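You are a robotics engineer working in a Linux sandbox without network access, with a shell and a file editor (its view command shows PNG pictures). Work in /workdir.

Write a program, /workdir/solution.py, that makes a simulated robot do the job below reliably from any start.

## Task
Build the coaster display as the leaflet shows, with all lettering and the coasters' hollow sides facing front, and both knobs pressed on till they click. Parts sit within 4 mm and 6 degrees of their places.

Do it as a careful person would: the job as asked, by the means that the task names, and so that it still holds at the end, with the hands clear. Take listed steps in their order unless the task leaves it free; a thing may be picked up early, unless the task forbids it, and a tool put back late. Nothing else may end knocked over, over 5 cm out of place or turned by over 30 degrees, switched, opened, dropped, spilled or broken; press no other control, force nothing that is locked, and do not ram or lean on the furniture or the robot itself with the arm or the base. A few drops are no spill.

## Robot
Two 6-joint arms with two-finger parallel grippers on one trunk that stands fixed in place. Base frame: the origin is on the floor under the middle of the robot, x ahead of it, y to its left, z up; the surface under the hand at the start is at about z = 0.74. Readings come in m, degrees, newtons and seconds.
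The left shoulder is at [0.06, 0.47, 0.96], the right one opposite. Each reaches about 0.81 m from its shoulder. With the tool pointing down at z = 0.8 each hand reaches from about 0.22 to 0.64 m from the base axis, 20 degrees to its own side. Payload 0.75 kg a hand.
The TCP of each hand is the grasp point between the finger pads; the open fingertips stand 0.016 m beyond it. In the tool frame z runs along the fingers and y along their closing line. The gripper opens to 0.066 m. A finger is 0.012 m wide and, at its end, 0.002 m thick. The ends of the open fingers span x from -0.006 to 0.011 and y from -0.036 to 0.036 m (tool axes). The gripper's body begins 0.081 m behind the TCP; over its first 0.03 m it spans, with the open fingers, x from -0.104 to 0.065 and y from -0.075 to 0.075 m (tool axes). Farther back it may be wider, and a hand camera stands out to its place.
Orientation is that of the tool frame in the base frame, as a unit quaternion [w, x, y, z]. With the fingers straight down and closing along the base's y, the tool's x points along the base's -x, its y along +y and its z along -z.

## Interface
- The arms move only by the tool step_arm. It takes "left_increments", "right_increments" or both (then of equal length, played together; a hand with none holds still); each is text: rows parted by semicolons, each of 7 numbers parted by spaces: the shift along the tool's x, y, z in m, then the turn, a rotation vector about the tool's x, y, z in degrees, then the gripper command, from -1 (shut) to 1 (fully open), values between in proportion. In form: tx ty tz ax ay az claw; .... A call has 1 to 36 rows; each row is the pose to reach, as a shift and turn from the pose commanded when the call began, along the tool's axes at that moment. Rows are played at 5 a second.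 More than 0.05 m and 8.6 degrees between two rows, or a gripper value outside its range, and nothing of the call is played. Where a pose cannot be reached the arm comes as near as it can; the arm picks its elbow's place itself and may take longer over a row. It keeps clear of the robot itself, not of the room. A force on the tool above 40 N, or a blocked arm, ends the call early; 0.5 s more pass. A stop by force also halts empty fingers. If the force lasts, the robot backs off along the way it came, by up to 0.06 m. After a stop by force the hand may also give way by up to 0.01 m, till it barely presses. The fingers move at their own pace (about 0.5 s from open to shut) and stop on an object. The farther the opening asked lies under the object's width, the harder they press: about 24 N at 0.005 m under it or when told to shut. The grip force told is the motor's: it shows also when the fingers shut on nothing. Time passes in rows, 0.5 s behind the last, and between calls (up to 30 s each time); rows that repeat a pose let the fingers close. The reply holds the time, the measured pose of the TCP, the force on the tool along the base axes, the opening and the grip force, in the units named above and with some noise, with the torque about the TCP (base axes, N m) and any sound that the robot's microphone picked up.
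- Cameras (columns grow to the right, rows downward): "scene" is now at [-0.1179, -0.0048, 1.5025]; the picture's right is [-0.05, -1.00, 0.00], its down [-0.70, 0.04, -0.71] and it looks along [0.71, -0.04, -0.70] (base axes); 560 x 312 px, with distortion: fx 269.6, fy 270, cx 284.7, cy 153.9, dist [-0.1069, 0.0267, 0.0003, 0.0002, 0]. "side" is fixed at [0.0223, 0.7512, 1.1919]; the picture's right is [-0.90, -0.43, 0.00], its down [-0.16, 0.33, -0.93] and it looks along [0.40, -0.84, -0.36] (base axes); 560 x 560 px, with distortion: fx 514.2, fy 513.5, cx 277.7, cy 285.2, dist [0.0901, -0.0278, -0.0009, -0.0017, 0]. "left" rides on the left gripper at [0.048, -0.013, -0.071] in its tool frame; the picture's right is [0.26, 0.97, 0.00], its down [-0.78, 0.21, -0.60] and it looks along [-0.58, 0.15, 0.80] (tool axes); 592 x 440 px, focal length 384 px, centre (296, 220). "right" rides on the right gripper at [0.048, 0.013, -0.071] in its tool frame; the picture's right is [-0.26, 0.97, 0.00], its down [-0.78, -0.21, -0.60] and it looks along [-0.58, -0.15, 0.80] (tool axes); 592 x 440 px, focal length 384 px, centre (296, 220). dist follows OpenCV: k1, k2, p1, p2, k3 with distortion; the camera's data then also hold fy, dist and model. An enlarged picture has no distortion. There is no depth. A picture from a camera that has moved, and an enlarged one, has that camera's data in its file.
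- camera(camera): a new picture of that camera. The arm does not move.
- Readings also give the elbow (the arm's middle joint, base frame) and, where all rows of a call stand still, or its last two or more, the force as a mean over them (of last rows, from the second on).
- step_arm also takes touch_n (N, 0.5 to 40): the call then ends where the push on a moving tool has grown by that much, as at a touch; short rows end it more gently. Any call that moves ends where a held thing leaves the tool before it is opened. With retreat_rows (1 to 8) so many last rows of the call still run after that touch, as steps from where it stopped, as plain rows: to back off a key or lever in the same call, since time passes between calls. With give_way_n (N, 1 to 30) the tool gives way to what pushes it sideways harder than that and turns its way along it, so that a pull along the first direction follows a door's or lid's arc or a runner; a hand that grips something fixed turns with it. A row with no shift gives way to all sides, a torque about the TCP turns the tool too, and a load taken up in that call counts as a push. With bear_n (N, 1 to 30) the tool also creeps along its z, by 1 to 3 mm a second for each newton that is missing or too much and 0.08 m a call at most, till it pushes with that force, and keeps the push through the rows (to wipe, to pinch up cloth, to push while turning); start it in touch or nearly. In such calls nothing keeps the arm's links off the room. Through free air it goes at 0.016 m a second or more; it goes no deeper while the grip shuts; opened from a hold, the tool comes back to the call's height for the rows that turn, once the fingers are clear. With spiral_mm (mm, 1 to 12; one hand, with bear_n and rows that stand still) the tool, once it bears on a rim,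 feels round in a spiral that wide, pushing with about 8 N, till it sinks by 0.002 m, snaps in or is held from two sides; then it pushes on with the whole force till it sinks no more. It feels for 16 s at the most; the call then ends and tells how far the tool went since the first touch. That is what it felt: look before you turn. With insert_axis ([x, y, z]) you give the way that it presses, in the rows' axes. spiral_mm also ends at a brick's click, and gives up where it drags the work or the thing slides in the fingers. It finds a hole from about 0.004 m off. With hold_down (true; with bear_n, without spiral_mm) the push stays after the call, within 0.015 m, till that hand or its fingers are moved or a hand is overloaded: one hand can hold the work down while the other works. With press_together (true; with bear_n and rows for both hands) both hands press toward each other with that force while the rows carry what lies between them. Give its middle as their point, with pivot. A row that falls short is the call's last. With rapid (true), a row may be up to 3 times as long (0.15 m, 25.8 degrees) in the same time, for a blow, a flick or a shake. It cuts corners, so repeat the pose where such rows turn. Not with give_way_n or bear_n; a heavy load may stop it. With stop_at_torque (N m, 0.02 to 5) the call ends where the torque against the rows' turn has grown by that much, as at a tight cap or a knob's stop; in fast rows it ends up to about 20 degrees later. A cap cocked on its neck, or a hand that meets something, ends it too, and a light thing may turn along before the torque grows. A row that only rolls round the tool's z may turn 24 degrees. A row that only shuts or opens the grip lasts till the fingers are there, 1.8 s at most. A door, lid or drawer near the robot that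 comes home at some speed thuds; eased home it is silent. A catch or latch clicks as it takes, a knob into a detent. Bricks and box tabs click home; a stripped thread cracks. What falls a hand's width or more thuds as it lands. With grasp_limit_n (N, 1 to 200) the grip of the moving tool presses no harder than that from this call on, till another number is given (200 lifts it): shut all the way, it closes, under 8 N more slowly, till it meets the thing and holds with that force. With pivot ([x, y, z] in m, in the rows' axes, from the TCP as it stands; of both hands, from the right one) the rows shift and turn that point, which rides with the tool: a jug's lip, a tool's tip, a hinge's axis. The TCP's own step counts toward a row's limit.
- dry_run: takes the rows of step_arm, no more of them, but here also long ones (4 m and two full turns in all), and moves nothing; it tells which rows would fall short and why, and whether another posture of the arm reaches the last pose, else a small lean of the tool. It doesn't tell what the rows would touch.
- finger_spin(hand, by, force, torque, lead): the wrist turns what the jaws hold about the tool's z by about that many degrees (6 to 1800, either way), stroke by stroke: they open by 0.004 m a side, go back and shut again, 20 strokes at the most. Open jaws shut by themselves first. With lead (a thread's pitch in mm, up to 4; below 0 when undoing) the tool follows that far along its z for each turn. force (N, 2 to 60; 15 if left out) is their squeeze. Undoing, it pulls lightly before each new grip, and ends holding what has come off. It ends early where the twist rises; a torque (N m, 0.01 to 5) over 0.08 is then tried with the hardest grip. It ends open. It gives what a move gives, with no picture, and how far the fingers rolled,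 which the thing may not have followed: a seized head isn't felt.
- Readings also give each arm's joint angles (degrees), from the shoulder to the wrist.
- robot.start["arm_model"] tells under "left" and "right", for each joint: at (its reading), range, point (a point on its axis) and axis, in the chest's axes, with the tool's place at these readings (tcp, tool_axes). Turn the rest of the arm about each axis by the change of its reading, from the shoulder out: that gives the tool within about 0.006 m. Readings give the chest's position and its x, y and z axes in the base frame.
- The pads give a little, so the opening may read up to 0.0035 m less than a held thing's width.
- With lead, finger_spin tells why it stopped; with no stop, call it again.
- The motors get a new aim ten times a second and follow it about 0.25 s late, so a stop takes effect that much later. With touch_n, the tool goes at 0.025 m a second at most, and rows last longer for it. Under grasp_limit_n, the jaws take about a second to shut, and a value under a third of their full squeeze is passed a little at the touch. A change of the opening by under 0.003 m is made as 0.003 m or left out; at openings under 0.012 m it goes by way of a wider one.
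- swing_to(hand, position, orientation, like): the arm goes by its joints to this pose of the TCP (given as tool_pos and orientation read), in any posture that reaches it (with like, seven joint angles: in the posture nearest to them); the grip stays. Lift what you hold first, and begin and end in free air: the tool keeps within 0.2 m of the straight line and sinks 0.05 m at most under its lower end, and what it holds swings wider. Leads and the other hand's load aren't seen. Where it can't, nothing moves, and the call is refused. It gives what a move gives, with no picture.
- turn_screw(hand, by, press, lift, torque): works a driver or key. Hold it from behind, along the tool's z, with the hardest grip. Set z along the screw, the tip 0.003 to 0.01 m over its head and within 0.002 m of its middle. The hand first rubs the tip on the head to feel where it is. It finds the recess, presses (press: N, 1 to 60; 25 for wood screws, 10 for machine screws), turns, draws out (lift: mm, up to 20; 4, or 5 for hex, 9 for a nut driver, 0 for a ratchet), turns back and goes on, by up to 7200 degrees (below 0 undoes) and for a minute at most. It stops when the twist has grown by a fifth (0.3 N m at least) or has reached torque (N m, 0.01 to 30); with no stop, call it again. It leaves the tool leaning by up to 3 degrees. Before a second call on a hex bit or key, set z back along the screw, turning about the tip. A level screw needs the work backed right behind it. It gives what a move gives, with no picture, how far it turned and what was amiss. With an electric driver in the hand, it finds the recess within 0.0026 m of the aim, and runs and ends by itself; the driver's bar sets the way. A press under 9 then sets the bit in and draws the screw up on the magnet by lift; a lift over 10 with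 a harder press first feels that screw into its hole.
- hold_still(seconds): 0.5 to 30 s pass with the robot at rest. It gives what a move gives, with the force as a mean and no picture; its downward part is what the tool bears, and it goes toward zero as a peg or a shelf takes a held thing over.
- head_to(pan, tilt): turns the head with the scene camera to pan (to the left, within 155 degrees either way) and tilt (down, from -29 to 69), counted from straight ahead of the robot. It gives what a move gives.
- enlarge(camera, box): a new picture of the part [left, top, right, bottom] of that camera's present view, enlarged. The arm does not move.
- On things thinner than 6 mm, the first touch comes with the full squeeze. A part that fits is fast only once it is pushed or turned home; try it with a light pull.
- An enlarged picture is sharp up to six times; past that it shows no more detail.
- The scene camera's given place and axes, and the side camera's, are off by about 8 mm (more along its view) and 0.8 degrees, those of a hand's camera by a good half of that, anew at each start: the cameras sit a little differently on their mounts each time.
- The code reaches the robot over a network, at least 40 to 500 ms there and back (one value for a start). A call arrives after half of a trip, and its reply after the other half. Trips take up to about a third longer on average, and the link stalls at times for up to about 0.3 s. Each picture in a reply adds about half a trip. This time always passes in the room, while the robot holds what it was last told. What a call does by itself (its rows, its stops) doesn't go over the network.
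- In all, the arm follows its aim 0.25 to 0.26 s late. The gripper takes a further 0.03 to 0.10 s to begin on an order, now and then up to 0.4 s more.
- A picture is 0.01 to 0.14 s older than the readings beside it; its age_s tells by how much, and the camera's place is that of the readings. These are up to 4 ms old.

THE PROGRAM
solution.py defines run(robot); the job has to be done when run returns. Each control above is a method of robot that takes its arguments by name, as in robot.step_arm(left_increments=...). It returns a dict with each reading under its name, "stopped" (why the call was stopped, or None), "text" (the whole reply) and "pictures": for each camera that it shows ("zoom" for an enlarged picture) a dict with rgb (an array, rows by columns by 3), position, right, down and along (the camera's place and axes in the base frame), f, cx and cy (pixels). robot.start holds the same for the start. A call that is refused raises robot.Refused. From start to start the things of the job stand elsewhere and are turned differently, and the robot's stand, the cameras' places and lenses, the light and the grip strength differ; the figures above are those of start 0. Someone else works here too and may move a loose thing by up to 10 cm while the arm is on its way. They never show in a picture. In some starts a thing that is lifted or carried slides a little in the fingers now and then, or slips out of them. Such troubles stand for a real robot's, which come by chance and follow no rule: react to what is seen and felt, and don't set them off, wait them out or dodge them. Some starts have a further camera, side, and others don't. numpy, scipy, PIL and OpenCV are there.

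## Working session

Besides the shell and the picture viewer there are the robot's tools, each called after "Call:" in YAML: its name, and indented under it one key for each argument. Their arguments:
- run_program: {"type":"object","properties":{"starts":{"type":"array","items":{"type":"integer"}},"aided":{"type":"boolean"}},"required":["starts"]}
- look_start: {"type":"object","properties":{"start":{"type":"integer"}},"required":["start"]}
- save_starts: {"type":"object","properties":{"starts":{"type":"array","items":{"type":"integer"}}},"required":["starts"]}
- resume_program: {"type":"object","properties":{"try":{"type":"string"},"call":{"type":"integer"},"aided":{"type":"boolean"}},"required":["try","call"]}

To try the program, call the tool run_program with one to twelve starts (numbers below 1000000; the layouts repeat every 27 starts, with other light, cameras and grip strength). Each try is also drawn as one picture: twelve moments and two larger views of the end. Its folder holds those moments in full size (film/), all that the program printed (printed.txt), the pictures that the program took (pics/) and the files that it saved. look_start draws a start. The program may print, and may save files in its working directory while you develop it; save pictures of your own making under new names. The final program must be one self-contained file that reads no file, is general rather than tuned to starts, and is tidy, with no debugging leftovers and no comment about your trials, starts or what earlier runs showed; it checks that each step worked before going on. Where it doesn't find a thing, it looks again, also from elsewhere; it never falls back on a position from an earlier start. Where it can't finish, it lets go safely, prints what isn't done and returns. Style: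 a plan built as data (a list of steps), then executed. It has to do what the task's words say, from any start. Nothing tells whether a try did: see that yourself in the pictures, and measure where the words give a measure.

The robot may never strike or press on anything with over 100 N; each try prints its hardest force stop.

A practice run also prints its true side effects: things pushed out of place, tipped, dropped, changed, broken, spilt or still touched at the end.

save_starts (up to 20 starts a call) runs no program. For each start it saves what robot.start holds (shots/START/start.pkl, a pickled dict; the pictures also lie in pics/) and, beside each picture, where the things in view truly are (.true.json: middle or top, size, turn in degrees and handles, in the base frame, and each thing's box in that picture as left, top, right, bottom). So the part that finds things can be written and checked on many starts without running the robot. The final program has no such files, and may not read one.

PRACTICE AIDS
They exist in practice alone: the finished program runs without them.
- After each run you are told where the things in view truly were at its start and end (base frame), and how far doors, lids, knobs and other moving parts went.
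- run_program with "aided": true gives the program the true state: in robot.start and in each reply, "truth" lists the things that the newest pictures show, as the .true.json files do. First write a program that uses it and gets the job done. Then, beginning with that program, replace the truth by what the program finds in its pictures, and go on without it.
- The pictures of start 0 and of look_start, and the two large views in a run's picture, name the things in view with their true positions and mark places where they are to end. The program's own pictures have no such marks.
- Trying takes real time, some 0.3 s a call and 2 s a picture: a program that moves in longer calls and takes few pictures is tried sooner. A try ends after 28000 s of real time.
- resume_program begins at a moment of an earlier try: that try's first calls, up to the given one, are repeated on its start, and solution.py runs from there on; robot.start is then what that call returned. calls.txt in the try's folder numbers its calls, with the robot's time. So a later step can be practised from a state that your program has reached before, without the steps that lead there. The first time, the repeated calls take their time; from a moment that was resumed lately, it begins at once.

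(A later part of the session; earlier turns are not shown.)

Call:
run_program:
  starts: [3080,3081,3082,3083,3084,3085,3086,3087,3088,3089,3090,3091]

```text
start 3080: the program ran to its end; ended at 1641 s after 973 calls; force stops 0; side effects: none; picture: runs/074_start3080/film.png
truly, at the start (base frame, m): terrazzo display plinth middle [0.501, 0.001, 0.777], turned -89.0 degrees; slotted oak riser middle [0.376, -0.001, 0.771], turned -89.0 degrees; purple display coaster middle [0.394, -0.321, 0.8], turned -89.0 degrees; blue display coaster middle [0.556, -0.302, 0.8], turned -89.0 degrees; green display coaster middle [0.286, -0.323, 0.8], turned -89.0 degrees; yellow display coaster middle [0.448, -0.304, 0.8], turned -89.0 degrees; orange display coaster middle [0.34, -0.306, 0.8], turned -89.0 degrees; red display coaster middle [0.502, -0.319, 0.8], turned -89.0 degrees; sign post middle [0.525, 0.341, 0.852], turned -89.0 degrees; sign post middle [0.526, 0.271, 0.852], turned -89.0 degrees; header sign middle [0.296, -0.002, 0.769], turned -89.0 degrees; black price tile middle [0.346, 0.303, 0.774], turned -89.0 degrees; white price tile middle [0.286, 0.302, 0.774], turned -89.0 degrees; post knob middle [0.435, 0.34, 0.762], turned -89.0 degrees; post knob middle [0.418, 0.241, 0.762], turned -166.0 degrees; coaster display work board middle [0.416, -0.001, 0.753], turned -89.0 degrees
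truly, at the end (base frame, m): terrazzo display plinth middle [0.374, 0.001, 0.777], turned -91.0 degrees; slotted oak riser middle [0.411, 0.0, 0.813], turned -91.0 degrees; purple display coaster middle [0.415, 0.109, 0.868], turned -92.0 degrees; blue display coaster middle [0.412, 0.002, 0.868], turned -92.0 degrees; green display coaster middle [0.409, -0.105, 0.868], turned -92.0 degrees; yellow display coaster middle [0.364, 0.105, 0.823], turned -91.0 degrees; orange display coaster middle [0.362, 0.001, 0.823], turned -92.0 degrees; red display coaster middle [0.361, -0.102, 0.823], turned -91.0 degrees; sign post middle [0.415, 0.18, 0.871], turned 166.0 degrees; sign post middle [0.408, -0.179, 0.871], turned -154.0 degrees; header sign middle [0.412, 0.0, 0.943], turned -91.0 degrees; black price tile middle [0.328, 0.055, 0.8], turned -91.0 degrees; white price tile middle [0.325, -0.051, 0.8], turned -91.0 degrees; post knob middle [0.415, 0.18, 0.977], turned 169.0 degrees; post knob middle [0.408, -0.179, 0.977], turned 19.0 degrees
Trouble: a move ended early: stopped in row 13 (right hand): the held thing left the tool; the commanded pose is now the measured one.
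The display is built.

start 3081: the program ran to its end; ended at 1279 s after 907 calls; force stops 0; side effects: none; picture: runs/074_start3081/film.png
truly, at the start (base frame, m): terrazzo display plinth middle [0.546, 0.003, 0.777], turned -89.0 degrees; slotted oak riser middle [0.421, 0.001, 0.771], turned -89.0 degrees; purple display coaster middle [0.44, -0.319, 0.8], turned -89.0 degrees; blue display coaster middle [0.601, -0.3, 0.8], turned -89.0 degrees; green display coaster middle [0.332, -0.321, 0.8], turned -89.0 degrees; yellow display coaster middle [0.493, -0.302, 0.8], turned -89.0 degrees; orange display coaster middle [0.385, -0.304, 0.8], turned -89.0 degrees; red display coaster middle [0.548, -0.317, 0.8], turned -89.0 degrees; sign post middle [0.57, 0.344, 0.852], turned -89.0 degrees; sign post middle [0.571, 0.274, 0.852], turned -89.0 degrees; header sign middle [0.341, -0.001, 0.769], turned -89.0 degrees; black price tile middle [0.39, 0.305, 0.774], turned -89.0 degrees; white price tile middle [0.33, 0.304, 0.774], turned -89.0 degrees; post knob middle [0.481, 0.317, 0.762], turned 106.0 degrees; post knob middle [0.481, 0.272, 0.762], turned -89.0 degrees; coaster display work board middle [0.461, 0.002, 0.753], turned -89.0 degrees
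truly, at the end (base frame, m): terrazzo display plinth middle [0.378, 0.008, 0.777], turned -85.0 degrees; slotted oak riser middle [0.415, 0.011, 0.813], turned -86.0 degrees; purple display coaster middle [0.407, 0.114, 0.868], turned -86.0 degrees; blue display coaster middle [0.415, 0.008, 0.868], turned -86.0 degrees; green display coaster middle [0.423, -0.094, 0.868], turned -86.0 degrees; yellow display coaster middle [0.358, 0.114, 0.823], turned -85.0 degrees; orange display coaster middle [0.366, 0.009, 0.823], turned -86.0 degrees; red display coaster middle [0.374, -0.096, 0.823], turned -86.0 degrees; sign post middle [0.401, 0.19, 0.871], turned -177.0 degrees; sign post middle [0.429, -0.169, 0.871], turned 168.0 degrees; header sign middle [0.415, 0.011, 0.943], turned -85.0 degrees; black price tile middle [0.326, 0.057, 0.8], turned -86.0 degrees; white price tile middle [0.335, -0.048, 0.8], turned -85.0 degrees; post knob middle [0.401, 0.19, 0.977], turned -129.0 degrees; post knob middle [0.429, -0.169, 0.977], turned 89.0 degrees
The display is built.

start 3082: the program ran to its end; ended at 1397 s after 915 calls; force stops 0; side effects: none; picture: runs/074_start3082/film.png
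truly, at the start (base frame, m): terrazzo display plinth middle [0.587, -0.003, 0.777], turned -88.0 degrees; slotted oak riser middle [0.462, -0.007, 0.771], turned -88.0 degrees; purple display coaster middle [0.484, -0.326, 0.8], turned -88.0 degrees; blue display coaster middle [0.646, -0.306, 0.8], turned -88.0 degrees; green display coaster middle [0.376, -0.329, 0.8], turned -88.0 degrees; yellow display coaster middle [0.538, -0.309, 0.8], turned -88.0 degrees; orange display coaster middle [0.43, -0.312, 0.8], turned -88.0 degrees; red display coaster middle [0.592, -0.323, 0.8], turned -88.0 degrees; sign post middle [0.608, 0.338, 0.852], turned -88.0 degrees; sign post middle [0.61, 0.268, 0.852], turned -88.0 degrees; header sign middle [0.382, -0.009, 0.769], turned -88.0 degrees; black price tile middle [0.429, 0.298, 0.774], turned -88.0 degrees; white price tile middle [0.369, 0.296, 0.774], turned -88.0 degrees; post knob middle [0.518, 0.335, 0.762], turned -88.0 degrees; post knob middle [0.521, 0.243, 0.762], turned 167.0 degrees; coaster display work board middle [0.502, -0.005, 0.753], turned -88.0 degrees
truly, at the end (base frame, m): terrazzo display plinth middle [0.411, 0.006, 0.777], turned -89.0 degrees; slotted oak riser middle [0.448, 0.006, 0.813], turned -89.0 degrees; purple display coaster middle [0.446, 0.115, 0.868], turned -89.0 degrees; blue display coaster middle [0.449, 0.009, 0.868], turned -89.0 degrees; green display coaster middle [0.451, -0.098, 0.868], turned -89.0 degrees; yellow display coaster middle [0.398, 0.113, 0.823], turned -89.0 degrees; orange display coaster middle [0.399, 0.005, 0.823], turned -89.0 degrees; red display coaster middle [0.402, -0.104, 0.823], turned -89.0 degrees; sign post middle [0.445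, 0.186, 0.871], turned 134.0 degrees; sign post middle [0.452, -0.174, 0.871], turned -149.0 degrees; header sign middle [0.449, 0.006, 0.943], turned -89.0 degrees; black price tile middle [0.363, 0.057, 0.8], turned -89.0 degrees; white price tile middle [0.365, -0.049, 0.8], turned -89.0 degrees; post knob middle [0.445, 0.186, 0.977], turned 161.0 degrees; post knob middle [0.452, -0.174, 0.977], turned -74.0 degrees
The display is built.

start 3083: the program ran to its end; ended at 1649 s after 906 calls; force stops 0; side effects: none; picture: runs/074_start3083/film.png
truly, at the start (base frame, m): terrazzo display plinth middle [0.492, -0.001, 0.777], turned -90.0 degrees; slotted oak riser middle [0.367, -0.001, 0.771], turned -90.0 degrees; purple display coaster middle [0.381, -0.321, 0.8], turned -90.0 degrees; blue display coaster middle [0.543, -0.305, 0.8], turned -90.0 degrees; green display coaster middle [0.273, -0.322, 0.8], turned -90.0 degrees; yellow display coaster middle [0.435, -0.305, 0.8], turned -90.0 degrees; orange display coaster middle [0.327, -0.306, 0.8], turned -90.0 degrees; red display coaster middle [0.489, -0.321, 0.8], turned -90.0 degrees; sign post middle [0.521, 0.339, 0.852], turned -90.0 degrees; sign post middle [0.521, 0.269, 0.852], turned -90.0 degrees; header sign middle [0.277, 0.026, 0.769], turned 103.0 degrees; black price tile middle [0.341, 0.304, 0.774], turned -90.0 degrees; white price tile middle [0.281, 0.303, 0.774], turned -90.0 degrees; post knob middle [0.438, 0.358, 0.762], turned -23.0 degrees; post knob middle [0.431, 0.269, 0.762], turned -90.0 degrees; coaster display work board middle [0.407, -0.001, 0.753], turned -90.0 degrees
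truly, at the end (base frame, m): terrazzo display plinth middle [0.37, -0.001, 0.777], turned -89.0 degrees; slotted oak riser middle [0.407, -0.001, 0.813], turned -89.0 degrees; purple display coaster middle [0.405, 0.104, 0.868], turned -89.0 degrees; blue display coaster middle [0.407, 0.0, 0.868], turned -89.0 degrees; green display coaster middle [0.409, -0.104, 0.868], turned -89.0 degrees; yellow display coaster middle [0.356, 0.102, 0.823], turned -89.0 degrees; orange display coaster middle [0.358, 0.001, 0.823], turned -89.0 degrees; red display coaster middle [0.36, -0.105, 0.823], turned -89.0 degrees; sign post middle [0.403, 0.18, 0.871], turned 171.0 degrees; sign post middle [0.411, -0.18, 0.871], turned -141.0 degrees; header sign middle [0.408, 0.0, 0.943], turned -89.0 degrees; black price tile middle [0.321, 0.05, 0.8], turned -89.0 degrees; white price tile middle [0.324, -0.056, 0.8], turned -89.0 degrees; post knob middle [0.403, 0.18, 0.977], turned -136.0 degrees; post knob middle [0.411, -0.18, 0.977], turned 41.0 degrees
The display is built.

start 3084: the program ran to its end; ended at 1564 s after 926 calls; force stops 0; side effects: none; picture: runs/074_start3084/film.png
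truly, at the start (base frame, m): terrazzo display plinth middle [0.539, 0.085, 0.777], turned -91.0 degrees; slotted oak riser middle [0.414, 0.088, 0.771], turned -91.0 degrees; purple display coaster middle [0.42, -0.232, 0.8], turned -91.0 degrees; blue display coaster middle [0.582, -0.22, 0.8], turned -91.0 degrees; green display coaster middle [0.312, -0.23, 0.8], turned -91.0 degrees; yellow display coaster middle [0.474, -0.217, 0.8], turned -91.0 degrees; orange display coaster middle [0.366, -0.215, 0.8], turned -91.0 degrees; red display coaster middle [0.528, -0.235, 0.8], turned -91.0 degrees; sign post middle [0.575, 0.425, 0.852], turned -91.0 degrees; sign post middle [0.574, 0.355, 0.852], turned -91.0 degrees; header sign middle [0.347, 0.134, 0.769], turned 92.0 degrees; black price tile middle [0.395, 0.393, 0.774], turned -91.0 degrees; white price tile middle [0.335, 0.395, 0.774], turned -91.0 degrees; post knob middle [0.485, 0.426, 0.762], turned -91.0 degrees; post knob middle [0.498, 0.317, 0.762], turned 67.0 degrees; coaster display work board middle [0.454, 0.087, 0.753], turned -91.0 degrees
truly, at the end (base frame, m): terrazzo display plinth middle [0.362, 0.059, 0.777], turned -93.0 degrees; slotted oak riser middle [0.399, 0.057, 0.813], turned 87.0 degrees; purple display coaster middle [0.404, 0.161, 0.868], turned -93.0 degrees; blue display coaster middle [0.4, 0.06, 0.868], turned -93.0 degrees; green display coaster middle [0.394, -0.046, 0.868], turned -93.0 degrees; yellow display coaster middle [0.355, 0.165, 0.823], turned -92.0 degrees; orange display coaster middle [0.35, 0.06, 0.823], turned -93.0 degrees; red display coaster middle [0.346, -0.044, 0.823], turned -93.0 degrees; sign post middle [0.407, 0.237, 0.871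], turned -118.0 degrees; sign post middle [0.391, -0.123, 0.871], turned -168.0 degrees; header sign middle [0.399, 0.057, 0.943], turned -93.0 degrees; black price tile middle [0.317, 0.113, 0.8], turned -93.0 degrees; white price tile middle [0.312, 0.008, 0.8], turned -93.0 degrees; post knob middle [0.407, 0.237, 0.977], turned -143.0 degrees; post knob middle [0.391, -0.123, 0.977], turned 45.0 degrees
The display is built.

start 3085: the program ran to its end; ended at 1434 s after 972 calls; force stops 0; side effects: none; picture: runs/074_start3085/film.png
truly, at the start (base frame, m): terrazzo display plinth middle [0.503, -0.013, 0.777], turned -89.0 degrees; slotted oak riser middle [0.378, -0.014, 0.771], turned -89.0 degrees; purple display coaster middle [0.394, -0.334, 0.8], turned -89.0 degrees; blue display coaster middle [0.556, -0.316, 0.8], turned -89.0 degrees; green display coaster middle [0.286, -0.335, 0.8], turned -89.0 degrees; yellow display coaster middle [0.448, -0.317, 0.8], turned -89.0 degrees; orange display coaster middle [0.34, -0.318, 0.8], turned -89.0 degrees; red display coaster middle [0.502, -0.333, 0.8], turned -89.0 degrees; sign post middle [0.529, 0.327, 0.852], turned -89.0 degrees; sign post middle [0.53, 0.257, 0.852], turned -89.0 degrees; header sign middle [0.298, -0.015, 0.769], turned -89.0 degrees; black price tile middle [0.35, 0.291, 0.774], turned -89.0 degrees; white price tile middle [0.29, 0.29, 0.774], turned -89.0 degrees; post knob middle [0.4, 0.43, 0.753], turned -165.0 degrees; post knob middle [0.44, 0.257, 0.762], turned -89.0 degrees; coaster display work board middle [0.418, -0.014, 0.753], turned -89.0 degrees
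truly, at the end (base frame, m): terrazzo display plinth middle [0.372, -0.007, 0.777], turned -88.0 degrees; slotted oak riser middle [0.409, -0.006, 0.813], turned -88.0 degrees; purple display coaster middle [0.405, 0.098, 0.868], turned -88.0 degrees; blue display coaster middle [0.41, -0.005, 0.868], turned -88.0 degrees; green display coaster middle [0.414, -0.109, 0.868], turned -88.0 degrees; yellow display coaster middle [0.356, 0.095, 0.823], turned -88.0 degrees; orange display coaster middle [0.36, -0.006, 0.823], turned -88.0 degrees; red display coaster middle [0.364, -0.111, 0.823], turned -88.0 degrees; sign post middle [0.401, 0.174, 0.871], turned 163.0 degrees; sign post middle [0.417, -0.185, 0.871], turned -147.0 degrees; header sign middle [0.409, -0.005, 0.943], turned -87.0 degrees; black price tile middle [0.322, 0.044, 0.8], turned -88.0 degrees; white price tile middle [0.327, -0.063, 0.8], turned -88.0 degrees; post knob middle [0.401, 0.174, 0.977], turned 76.0 degrees; post knob middle [0.416, -0.185, 0.977], turned 32.0 degrees
Trouble: the riser is not where it was.
Trouble: a move ended early: stopped in row 10 (left hand): the held thing left the tool; the commanded pose is now the measured one.
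The display is built.

start 3086: the program ran to its end; ended at 1417 s after 923 calls; force stops 0; side effects: none; picture: runs/074_start3086/film.png
truly, at the start (base frame, m): terrazzo display plinth middle [0.553, -0.011, 0.777], turned -91.0 degrees; slotted oak riser middle [0.393, 0.047, 0.771], turned -91.0 degrees; purple display coaster middle [0.433, -0.328, 0.8], turned -91.0 degrees; blue display coaster middle [0.595, -0.316, 0.8], turned -91.0 degrees; green display coaster middle [0.325, -0.326, 0.8], turned -91.0 degrees; yellow display coaster middle [0.487, -0.314, 0.8], turned -91.0 degrees; orange display coaster middle [0.379, -0.311, 0.8], turned -91.0 degrees; red display coaster middle [0.541, -0.331, 0.8], turned -91.0 degrees; sign post middle [0.591, 0.328, 0.852], turned -91.0 degrees; sign post middle [0.59, 0.258, 0.852], turned -91.0 degrees; header sign middle [0.348, -0.006, 0.769], turned -91.0 degrees; black price tile middle [0.411, 0.298, 0.774], turned -91.0 degrees; white price tile middle [0.351, 0.299, 0.774], turned -91.0 degrees; post knob middle [0.522, 0.375, 0.762], turned 97.0 degrees; post knob middle [0.516, 0.258, 0.762], turned -80.0 degrees; coaster display work board middle [0.468, -0.009, 0.753], turned -91.0 degrees
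truly, at the end (base frame, m): terrazzo display plinth middle [0.376, 0.002, 0.777], turned -88.0 degrees; slotted oak riser middle [0.413, 0.003, 0.813], turned -88.0 degrees; purple display coaster middle [0.409, 0.107, 0.868], turned -88.0 degrees; blue display coaster middle [0.413, 0.006, 0.868], turned -88.0 degrees; green display coaster middle [0.416, -0.1, 0.868], turned -88.0 degrees; yellow display coaster middle [0.36, 0.104, 0.823], turned -88.0 degrees; orange display coaster middle [0.363, 0.004, 0.823], turned -88.0 degrees; red display coaster middle [0.368, -0.103, 0.823], turned -88.0 degrees; sign post middle [0.405, 0.183, 0.871], turned -132.0 degrees; sign post middle [0.419, -0.177, 0.871], turned -161.0 degrees; header sign middle [0.413, 0.003, 0.943], turned -88.0 degrees; black price tile middle [0.326, 0.052, 0.8], turned -88.0 degrees; white price tile middle [0.33, -0.054, 0.8], turned -88.0 degrees; post knob middle [0.405, 0.183, 0.977], turned -121.0 degrees; post knob middle [0.419, -0.177, 0.977], turned 153.0 degrees
The display is built.

start 3087: the program ran to its end; ended at 1518 s after 974 calls; force stops 0; side effects: none; picture: runs/074_start3087/film.png
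truly, at the start (base frame, m): terrazzo display plinth middle [0.496, -0.055, 0.777], turned -91.0 degrees; slotted oak riser middle [0.366, -0.035, 0.771], turned 82.0 degrees; purple display coaster middle [0.379, -0.373, 0.8], turned -91.0 degrees; blue display coaster middle [0.541, -0.359, 0.8], turned -91.0 degrees; green display coaster middle [0.271, -0.371, 0.8], turned -91.0 degrees; yellow display coaster middle [0.433, -0.358, 0.8], turned -91.0 degrees; orange display coaster middle [0.325, -0.356, 0.8], turned -91.0 degrees; red display coaster middle [0.487, -0.374, 0.8], turned -91.0 degrees; sign post middle [0.532, 0.285, 0.852], turned -91.0 degrees; sign post middle [0.531, 0.215, 0.852], turned -91.0 degrees; header sign middle [0.291, -0.051, 0.769], turned -91.0 degrees; black price tile middle [0.352, 0.253, 0.774], turned -91.0 degrees; white price tile middle [0.292, 0.254, 0.774], turned -91.0 degrees; post knob middle [0.442, 0.286, 0.762], turned -91.0 degrees; post knob middle [0.441, 0.216, 0.762], turned -91.0 degrees; coaster display work board middle [0.411, -0.053, 0.753], turned -91.0 degrees
truly, at the end (base frame, m): terrazzo display plinth middle [0.369, -0.031, 0.777], turned -80.0 degrees; slotted oak riser middle [0.406, -0.024, 0.813], turned -80.0 degrees; purple display coaster middle [0.389, 0.08, 0.868], turned -81.0 degrees; blue display coaster middle [0.407, -0.026, 0.868], turned -81.0 degrees; green display coaster middle [0.424, -0.131, 0.868], turned -81.0 degrees; yellow display coaster middle [0.34, 0.075, 0.823], turned -80.0 degrees; orange display coaster middle [0.357, -0.031, 0.823], turned -80.0 degrees; red display coaster middle [0.374, -0.135, 0.823], turned -80.0 degrees; sign post middle [0.376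, 0.153, 0.871], turned -92.0 degrees; sign post middle [0.435, -0.202, 0.871], turned -53.0 degrees; header sign middle [0.406, -0.024, 0.943], turned -80.0 degrees; black price tile middle [0.313, 0.013, 0.8], turned -80.0 degrees; white price tile middle [0.331, -0.091, 0.8], turned -80.0 degrees; post knob middle [0.376, 0.153, 0.977], turned -46.0 degrees; post knob middle [0.435, -0.202, 0.977], turned 85.0 degrees
The display is built.

start 3088: the program ran to its end; ended at 1373 s after 919 calls; force stops 0; side effects: none; picture: runs/074_start3088/film.png
truly, at the start (base frame, m): terrazzo display plinth middle [0.577, -0.033, 0.777], turned -90.0 degrees; slotted oak riser middle [0.452, -0.033, 0.771], turned -90.0 degrees; purple display coaster middle [0.464, -0.353, 0.8], turned -90.0 degrees; blue display coaster middle [0.626, -0.338, 0.8], turned -90.0 degrees; green display coaster middle [0.356, -0.353, 0.8], turned -90.0 degrees; yellow display coaster middle [0.518, -0.337, 0.8], turned -90.0 degrees; orange display coaster middle [0.41, -0.337, 0.8], turned -90.0 degrees; red display coaster middle [0.572, -0.353, 0.8], turned -90.0 degrees; sign post middle [0.608, 0.306, 0.852], turned -90.0 degrees; sign post middle [0.608, 0.236, 0.852], turned -90.0 degrees; header sign middle [0.369, -0.009, 0.769], turned -81.0 degrees; black price tile middle [0.428, 0.272, 0.774], turned -90.0 degrees; white price tile middle [0.368, 0.272, 0.774], turned -90.0 degrees; post knob middle [0.531, 0.351, 0.762], turned 21.0 degrees; post knob middle [0.515, 0.249, 0.762], turned 14.0 degrees; coaster display work board middle [0.492, -0.033, 0.753], turned -90.0 degrees
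truly, at the end (base frame, m): terrazzo display plinth middle [0.401, -0.003, 0.777], turned -88.0 degrees; slotted oak riser middle [0.437, -0.001, 0.813], turned -87.0 degrees; purple display coaster middle [0.432, 0.106, 0.868], turned -88.0 degrees; blue display coaster middle [0.438, -0.003, 0.868], turned -87.0 degrees; green display coaster middle [0.443, -0.104, 0.868], turned -87.0 degrees; yellow display coaster middle [0.384, 0.103, 0.823], turned -88.0 degrees; orange display coaster middle [0.389, -0.001, 0.823], turned -87.0 degrees; red display coaster middle [0.393, -0.106, 0.823], turned -88.0 degrees; sign post middle [0.43, 0.179, 0.871], turned -116.0 degrees; sign post middle [0.445, -0.181, 0.871], turned -148.0 degrees; header sign middle [0.438, -0.001, 0.943], turned -88.0 degrees; black price tile middle [0.351, 0.048, 0.8], turned -88.0 degrees; white price tile middle [0.355, -0.058, 0.8], turned -88.0 degrees; post knob middle [0.43, 0.179, 0.977], turned -129.0 degrees; post knob middle [0.445, -0.181, 0.977], turned 152.0 degrees
The display is built.

start 3089: the program ran to its end; ended at 1511 s after 912 calls; force stops 0; side effects: none; picture: runs/074_start3089/film.png
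truly, at the start (base frame, m): terrazzo display plinth middle [0.497, -0.045, 0.777], turned -90.0 degrees; slotted oak riser middle [0.335, -0.007, 0.771], turned -90.0 degrees; purple display coaster middle [0.388, -0.365, 0.8], turned -90.0 degrees; blue display coaster middle [0.549, -0.348, 0.8], turned -90.0 degrees; green display coaster middle [0.28, -0.366, 0.8], turned -90.0 degrees; yellow display coaster middle [0.441, -0.349, 0.8], turned -90.0 degrees; orange display coaster middle [0.333, -0.35, 0.8], turned -90.0 degrees; red display coaster middle [0.496, -0.365, 0.8], turned -90.0 degrees; sign post middle [0.525, 0.296, 0.852], turned -90.0 degrees; sign post middle [0.525, 0.226, 0.852], turned -90.0 degrees; header sign middle [0.292, -0.046, 0.769], turned -90.0 degrees; black price tile middle [0.345, 0.259, 0.774], turned -90.0 degrees; white price tile middle [0.285, 0.259, 0.774], turned -90.0 degrees; post knob middle [0.459, 0.337, 0.762], turned 126.0 degrees; post knob middle [0.449, 0.223, 0.762], turned -90.0 degrees; coaster display work board middle [0.412, -0.045, 0.753], turned -90.0 degrees
truly, at the end (base frame, m): terrazzo display plinth middle [0.359, -0.022, 0.777], turned -82.0 degrees; slotted oak riser middle [0.396, -0.017, 0.813], turned -82.0 degrees; purple display coaster middle [0.38, 0.091, 0.868], turned -82.0 degrees; blue display coaster middle [0.396, -0.019, 0.868], turned -82.0 degrees; green display coaster middle [0.411, -0.119, 0.868], turned -82.0 degrees; yellow display coaster middle [0.332, 0.084, 0.823], turned -82.0 degrees; orange display coaster middle [0.347, -0.021, 0.823], turned -82.0 degrees; red display coaster middle [0.363, -0.131, 0.823], turned -82.0 degrees; sign post middle [0.37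, 0.162, 0.871], turned 178.0 degrees; sign post middle [0.422, -0.195, 0.871], turned -172.0 degrees; header sign middle [0.396, -0.017, 0.943], turned -82.0 degrees; black price tile middle [0.304, 0.023, 0.8], turned -81.0 degrees; white price tile middle [0.32, -0.082, 0.8], turned -82.0 degrees; post knob middle [0.37, 0.162, 0.977], turned 34.0 degrees; post knob middle [0.422, -0.195, 0.977], turned -67.0 degrees
The display is built.

start 3090: the program ran to its end; ended at 1427 s after 911 calls; force stops 0; side effects: none; picture: runs/074_start3090/film.png
truly, at the start (base frame, m): terrazzo display plinth middle [0.499, 0.016, 0.777], turned -90.0 degrees; slotted oak riser middle [0.36, 0.034, 0.771], turned -84.0 degrees; purple display coaster middle [0.387, -0.304, 0.8], turned -90.0 degrees; blue display coaster middle [0.549, -0.288, 0.8], turned -90.0 degrees; green display coaster middle [0.279, -0.304, 0.8], turned -90.0 degrees; yellow display coaster middle [0.441, -0.288, 0.8], turned -90.0 degrees; orange display coaster middle [0.333, -0.288, 0.8], turned -90.0 degrees; red display coaster middle [0.495, -0.304, 0.8], turned -90.0 degrees; sign post middle [0.529, 0.356, 0.852], turned -90.0 degrees; sign post middle [0.529, 0.286, 0.852], turned -90.0 degrees; header sign middle [0.294, 0.016, 0.769], turned -90.0 degrees; black price tile middle [0.349, 0.321, 0.774], turned -90.0 degrees; white price tile middle [0.289, 0.321, 0.774], turned -90.0 degrees; post knob middle [0.456, 0.365, 0.762], turned -63.0 degrees; post knob middle [0.449, 0.248, 0.762], turned 21.0 degrees; coaster display work board middle [0.414, 0.016, 0.753], turned -90.0 degrees
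truly, at the end (base frame, m): terrazzo display plinth middle [0.374, 0.006, 0.777], turned -94.0 degrees; slotted oak riser middle [0.41, 0.003, 0.813], turned 86.0 degrees; purple display coaster middle [0.417, 0.106, 0.868], turned -94.0 degrees; blue display coaster middle [0.411, 0.003, 0.868], turned -94.0 degrees; green display coaster middle [0.404, -0.1, 0.868], turned -94.0 degrees; yellow display coaster middle [0.37, 0.11, 0.823], turned -94.0 degrees; orange display coaster middle [0.362, 0.008, 0.823], turned -94.0 degrees; red display coaster middle [0.354, -0.097, 0.823], turned -94.0 degrees; sign post middle [0.423, 0.183, 0.871], turned 163.0 degrees; sign post middle [0.398, -0.177, 0.871], turned -144.0 degrees; header sign middle [0.411, 0.003, 0.943], turned -94.0 degrees; black price tile middle [0.33, 0.061, 0.8], turned -94.0 degrees; white price tile middle [0.322, -0.044, 0.8], turned -94.0 degrees; post knob middle [0.423, 0.183, 0.977], turned 75.0 degrees; post knob middle [0.398, -0.177, 0.977], turned 146.0 degrees
The display is built.

start 3091: the program ran to its end; ended at 1459 s after 990 calls; force stops 0; side effects: none; picture: runs/074_start3091/film.png
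truly, at the start (base frame, m): terrazzo display plinth middle [0.527, -0.026, 0.777], turned -90.0 degrees; slotted oak riser middle [0.402, -0.025, 0.771], turned -90.0 degrees; purple display coaster middle [0.413, -0.345, 0.8], turned -90.0 degrees; blue display coaster middle [0.576, -0.33, 0.8], turned -90.0 degrees; green display coaster middle [0.305, -0.345, 0.8], turned -90.0 degrees; yellow display coaster middle [0.468, -0.329, 0.8], turned -90.0 degrees; orange display coaster middle [0.36, -0.329, 0.8], turned -90.0 degrees; red display coaster middle [0.521, -0.346, 0.8], turned -90.0 degrees; sign post middle [0.559, 0.314, 0.852], turned -90.0 degrees; sign post middle [0.559, 0.244, 0.852], turned -90.0 degrees; header sign middle [0.322, -0.025, 0.769], turned -90.0 degrees; black price tile middle [0.379, 0.28, 0.774], turned -90.0 degrees; white price tile middle [0.319, 0.28, 0.774], turned -90.0 degrees; post knob middle [0.457, 0.37, 0.762], turned -103.0 degrees; post knob middle [0.459, 0.204, 0.762], turned -167.0 degrees; coaster display work board middle [0.442, -0.025, 0.753], turned -90.0 degrees
truly, at the end (base frame, m): terrazzo display plinth middle [0.364, -0.007, 0.777], turned -82.0 degrees; slotted oak riser middle [0.401, -0.002, 0.813], turned -82.0 degrees; purple display coaster middle [0.386, 0.106, 0.868], turned -82.0 degrees; blue display coaster middle [0.401, 0.0, 0.868], turned -82.0 degrees; green display coaster middle [0.415, -0.104, 0.868], turned -82.0 degrees; yellow display coaster middle [0.338, 0.094, 0.823], turned -82.0 degrees; orange display coaster middle [0.352, -0.006, 0.823], turned -82.0 degrees; red display coaster middle [0.367, -0.117, 0.823], turned -82.0 degrees; sign post middle [0.375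, 0.176, 0.871], turned 149.0 degrees; sign post middle [0.425, -0.18, 0.871], turned -140.0 degrees; header sign middle [0.4, -0.002, 0.943], turned -82.0 degrees; black price tile middle [0.309, 0.038, 0.8], turned -82.0 degrees; white price tile middle [0.324, -0.067, 0.8], turned -82.0 degrees; post knob middle [0.375, 0.176, 0.977], turned -19.0 degrees; post knob middle [0.425, -0.18, 0.977], turned 7.0 degrees
Trouble: the left hand did not close on the knob 1.
The display is built.
```

```bash
cd /workdir && cat > /tmp/chk.py <<'EOF'
import numpy as np
# plinth, riser, purple, blue, green, yellow, orange, red, post+, post-, sign, black, white (mm)
D={3080:"374 1 411 0 415 109 412 2 409 -105 364 105 362 1 361 -102 415 180 408 -179 412 0 328 55 325 -51",
3081:"378 8 415 11 407 114 415 8 423 -94 358 114 366 9 374 -96 401 190 429 -169 415 11 326 57 335 -48",
3082:"411 6 448 6 446 115 449 9 451 -98 398 113 399 5 402 -104 445 186 452 -174 449 6 363 57 365 -49",
3083:"370 -1 407 -1 405 104 407 0 409 -104 356 102 358 1 360 -105 403 180 411 -180 408 0 321 50 324 -56",
3084:"362 59 399 57 404 161 400 60 394 -46 355 165 350 60 346 -44 407 237 391 -123 399 57 317 113 312 8",
3085:"372 -7 409 -6 405 98 410 -5 414 -109 356 95 360 -6 364 -111 401 174 417 -185 409 -5 322 44 327 -63",
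3086:"376 2 413 3 409 107 413 6 416 -100 360 104 363 4 368 -103 405 183 419 -177 413 3 326 52 330 -54",
3087:"369 -31 406 -24 389 80 407 -26 424 -131 340 75 357 -31 374 -135 376 153 435 -202 406 -24 313 13 331 -91",
3088:"401 -3 437 -1 432 106 438 -3 443 -104 384 103 389 -1 393 -106 430 179 445 -181 438 -1 351 48 355 -58",
3089:"359 -22 396 -17 380 91 396 -19 411 -119 332 84 347 -21 363 -131 370 162 422 -195 396 -17 304 23 320 -82",
3090:"374 6 410 3 417 106 411 3 404 -100 370 110 362 8 354 -97 423 183 398 -177 411 3 330 61 322 -44",
3091:"364 -7 401 -2 386 106 401 0 415 -104 338 94 352 -6 367 -117 375 176 425 -180 400 -2 309 38 324 -67"}
S=np.array([(38,0),(38,106),(38,0),(38,-106),(-11,106),(-11,0),(-11,-106),(38,180),(38,-180),(38,0),(-47,53),(-47,-53)])
for s,t in D.items():
    p=np.array(t.split(),float).reshape(-1,2); y=p[8]-p[9]; y/=np.hypot(*y); R=np.array([[y[1],-y[0]],y])
    e=(p[1:]-p[0])@R.T-S; print(s,'worst %.1f'%np.hypot(*e.T).max(),'along',e[:,1].round().astype(int))
EOF
python /tmp/chk.py; ls runs/074_start3091 runs/074_start3091/film | head -30
```

```text
3080 worst 2.9 along [ 0  3  2  1 -2  0  3  0  1  0  0  0]
3081 worst 3.1 along [ 0 -3 -3  1  1  2  3  0  0  0  0  1]
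3082 worst 3.8 along [-1  2  2  1  1 -1 -4 -1 -1 -1 -1 -1]
3083 worst 2.8 along [-1 -2  0  2 -3  2  2  0  0  0 -1 -1]
3084 worst 2.9 along [ 0 -2  3  3  0  0  2  0 -1  0 -1  0]
3085 worst 3.4 along [-1 -3  0  2 -3  2  2  0  0  0  0 -1]
3086 worst 3.6 along [ 0 -2  3  3 -3  3  1  0 -1  0 -1 -1]
3087 worst 3.3 along [ 1  0 -1 -2  3  2  3  0  0  1  0  0]
3088 worst 3.7 along [ 0  2 -2  3  1  2  3  1  0  0  0  0]
3089 worst 2.9 along [ 0  3 -2  3  3  3 -2  0  0  0 -1 -1]
3090 worst 3.8 along [ 0 -3  0  2 -3  1  2  0 -1  0 -1  0]
3091 worst 3.6 along [ 0  3  2  3 -2  3 -3  0  0  0 -1 -1]
runs/074_start3091:
calls.txt
film
film.png
pics
printed.txt
solution.py

runs/074_start3091/film:
00_0s.png
01_53s.png
02_116s.png
03_172s.png
04_240s.png
05_334s.png
06_516s.png
07_709s.png
08_873s.png
09_1020s.png
10_1268s.png
11_1459s.png
```

View /workdir/runs/074_start3091/film.png

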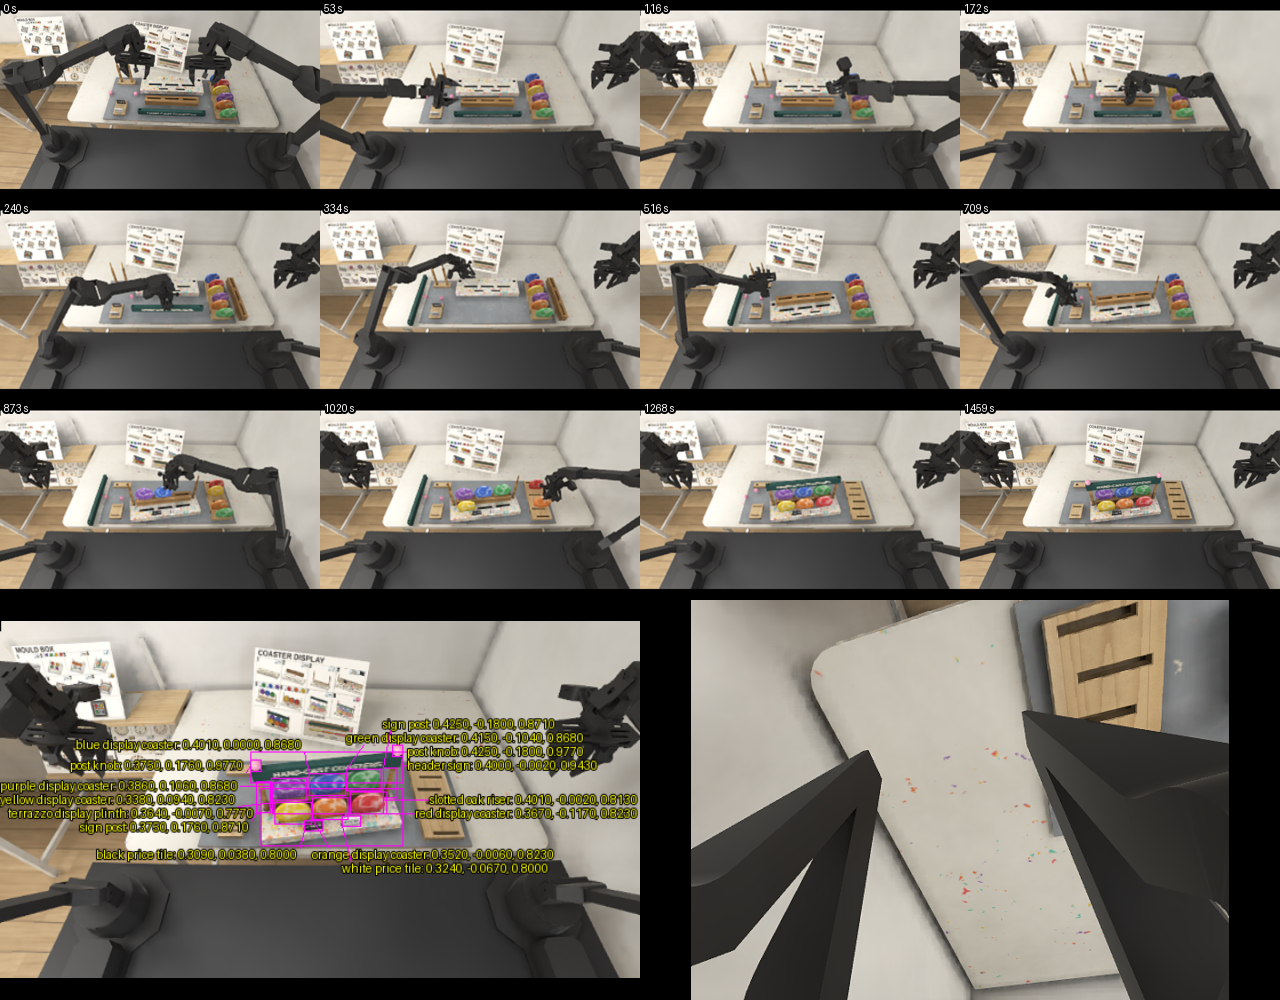

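```bash
cd /workdir && cat >> /tmp/chk.py <<'EOF'
E=[]
for s,t in D.items():
    p=np.array(t.split(),float).reshape(-1,2)
    rigid=[0,8,9,10,11,12,1]; A=np.vstack([[0,0],S])
    a,b=A[rigid]-A[rigid].mean(0),p[rigid]-p[rigid].mean(0); th=np.arctan2((a[:,0]*b[:,1]-a[:,1]*b[:,0]).sum(),(a*b).sum())
    R=np.array([[np.cos(th),np.sin(th)],[-np.sin(th),np.cos(th)]]); E.append((p-p[rigid].mean(0))@R.T+A[rigid].mean(0)-A)
E=np.array(E); np.set_printoptions(precision=1,suppress=True,linewidth=150)
print('across mean',E[...,0].mean(0),'max',abs(E[...,0]).max(0)); print('along |.| sorted',np.sort(abs(E[:,2:8,1]).ravel())[::4]); print('worst',np.hypot(E[...,0],E[...,1]).max(1))
EOF
python /tmp/chk.py | tail -3; for s in 3080 3085 3091; do echo $s; grep -n -i -E "left the tool|thud" runs/074_start$s/calls.txt | cut -c1-150 | head -3; done; head -c 400 runs/074_start3080/calls.txt; cat dev/tol.py | head -20
```

```text
across mean [ 0.7 -0.3  0.   0.3 -0.1  0.2 -0.3 -0.3 -0.2 -0.4  0.1  0.1  0.1] max [1.2 0.8 1.3 0.9 0.9 0.9 0.8 1.  0.7 1.  0.6 0.4 0.5]
along |.| sorted [0.  0.3 0.7 1.3 1.7 1.8 2.  2.  2.2 2.4 2.6 2.7 2.8 2.9 3.  3.  3.1 3.1]
worst [3.1 2.9 3.1 2.7 3.1 3.2 3.2 3.1 3.2 3.1 2.9 3.2]
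3080
3085
3091
1 1.9 s swing_to
2 4.0 s swing_to
3 5.4 s head_to
4 5.7 s camera
5 6.1 s enlarge
6 8.6 s enlarge
7 9.1 s enlarge
8 9.5 s enlarge
9 10.0 s enlarge
10 10.4 s enlarge
11 10.8 s enlarge
12 11.4 s enlarge
13 19.0 s step_arm
14 19.3 s camera
15 22.4 s step_arm
16 22.7 s camera
17 26.2 s step_arm
18 26.5 s camera
19 31.6 s step_arm
20 31.9 s camera
21 35.3 s step_arm
22 35.6 s camera
23 40.0 s step_arm
2exec(open('/workdir/dev/replay.py').read())
import os
np.set_printoptions(precision=1,suppress=True)
W={}
for run in sorted(os.listdir('/workdir/runs')):
    if not any(run.startswith(a) for a in sys.argv[1:]): continue
    start,log=load(run); T=[r['truth'] for n,k,r in log[-6:] if r.get('truth')]
    if not T: continue
    T=max(T[::-1],key=len); P=[t for t in T if 'plinth' in t['name']][0]; Pm=pose([*P['centre'][:2],.791],Z*np.radians(P['yaw']+90))
    for n,S in SEATS.items():
        kind=[w for w in KEYS if w in n][0]; key=(n.split()[0]+' ' if kind in('tile','coaster') else '')+KEYS[kind]
        c=[(carry(inv(Pm@S),np.array([t['centre']]))[0]/MM) for t in T if key in t['name']]
        if c: e=min(c,key=lambda v:norm(v[:2])); W.setdefault(kind,[]).append((round(float(norm(e[:2])),1),run,n,e))
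print(P)
for k,v in W.items():
    v.sort(key=lambda x:-x[0]); print(k,len(v),[(a,b[9:],e) for a,b,n,e in v[:4]])
C=W['coaster']
for name,sel in (('front',('yellow','orange','red')),('rear',('purple','blue','green'))):
    e=np.array([x[3] for x in C if x[2].split()[0] in sel]); print(name,len(e),np.histogram(e[:,1],np.arange(-4.5,4.6,.5))[0],'ends',e[e[:,1]>2,1].mean().round(2),e[e[:,1]<-2,1].mean().round(2))
    e=np.array([x[3] for x in C if x[2].split()[0]==sel[1]]); print(' x of middle',e[:,0].mean().round(2),e[:,0].std().round(2),e[:,0].min(),e[:,0].max())
```

```bash
cd /workdir && python - <<'EOF'
import glob,re,cv2,numpy as np,os
rows=[]
for s in (3080,3085,3091):
    F=sorted(glob.glob(f'runs/074_start{s}/pics/*.png'),key=lambda f:int(os.path.basename(f).split('_')[0]))
    K=''.join('z' if 'zoom' in f else 's' if 'scene' in f else 'h' for f in F)
    ev=[m.start() for m in re.finditer('z{7,}',K)]
    print(s,[(os.path.basename(F[i])[:-4]) for i in ev],[os.path.basename(F[m.start()])[:-4] for m in re.finditer('h{4,}',K)])
EOF
```

```text
3080 ['006_zoom', '085_zoom', '148_zoom', '260_zoom'] ['017_left', '182_right']
3085 ['005_zoom', '079_zoom', '225_zoom', '950_zoom'] ['015_left', '968_left']
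3091 ['005_zoom', '081_zoom', '245_zoom', '871_zoom'] ['015_left', '899_left']
```

```bash
cd /workdir && python - <<'EOF'
import glob,re,cv2,numpy as np,os
def pics(s): return sorted(glob.glob(f'runs/074_start{s}/pics/*.png'),key=lambda f:int(os.path.basename(f).split('_')[0]))
def num(f): return int(os.path.basename(f).split('_')[0])
rows=[]
for s,n,h in ((3080,148,182),(3085,950,968),(3091,871,899)):
    F=pics(s); before=[f for f in F if num(f)<n and 'zoom' not in f][-1]; z=[f for f in F if num(f)<n and 'zoom' in f][-1]
    after=[f for f in F if num(f)>=h and 'zoom' not in f][:2]
    row=[]
    for f in (before,z,*after):
        im=cv2.resize(cv2.imread(f),(360,250),interpolation=cv2.INTER_AREA); cv2.putText(im,f'{s} {os.path.basename(f)[:-4]}',(4,16),0,.5,(0,255,0),2); row.append(im)
    rows.append(np.hstack(row))
cv2.imwrite('dev/a.png',np.vstack(rows))
EOF
```

```text
(no output)
```

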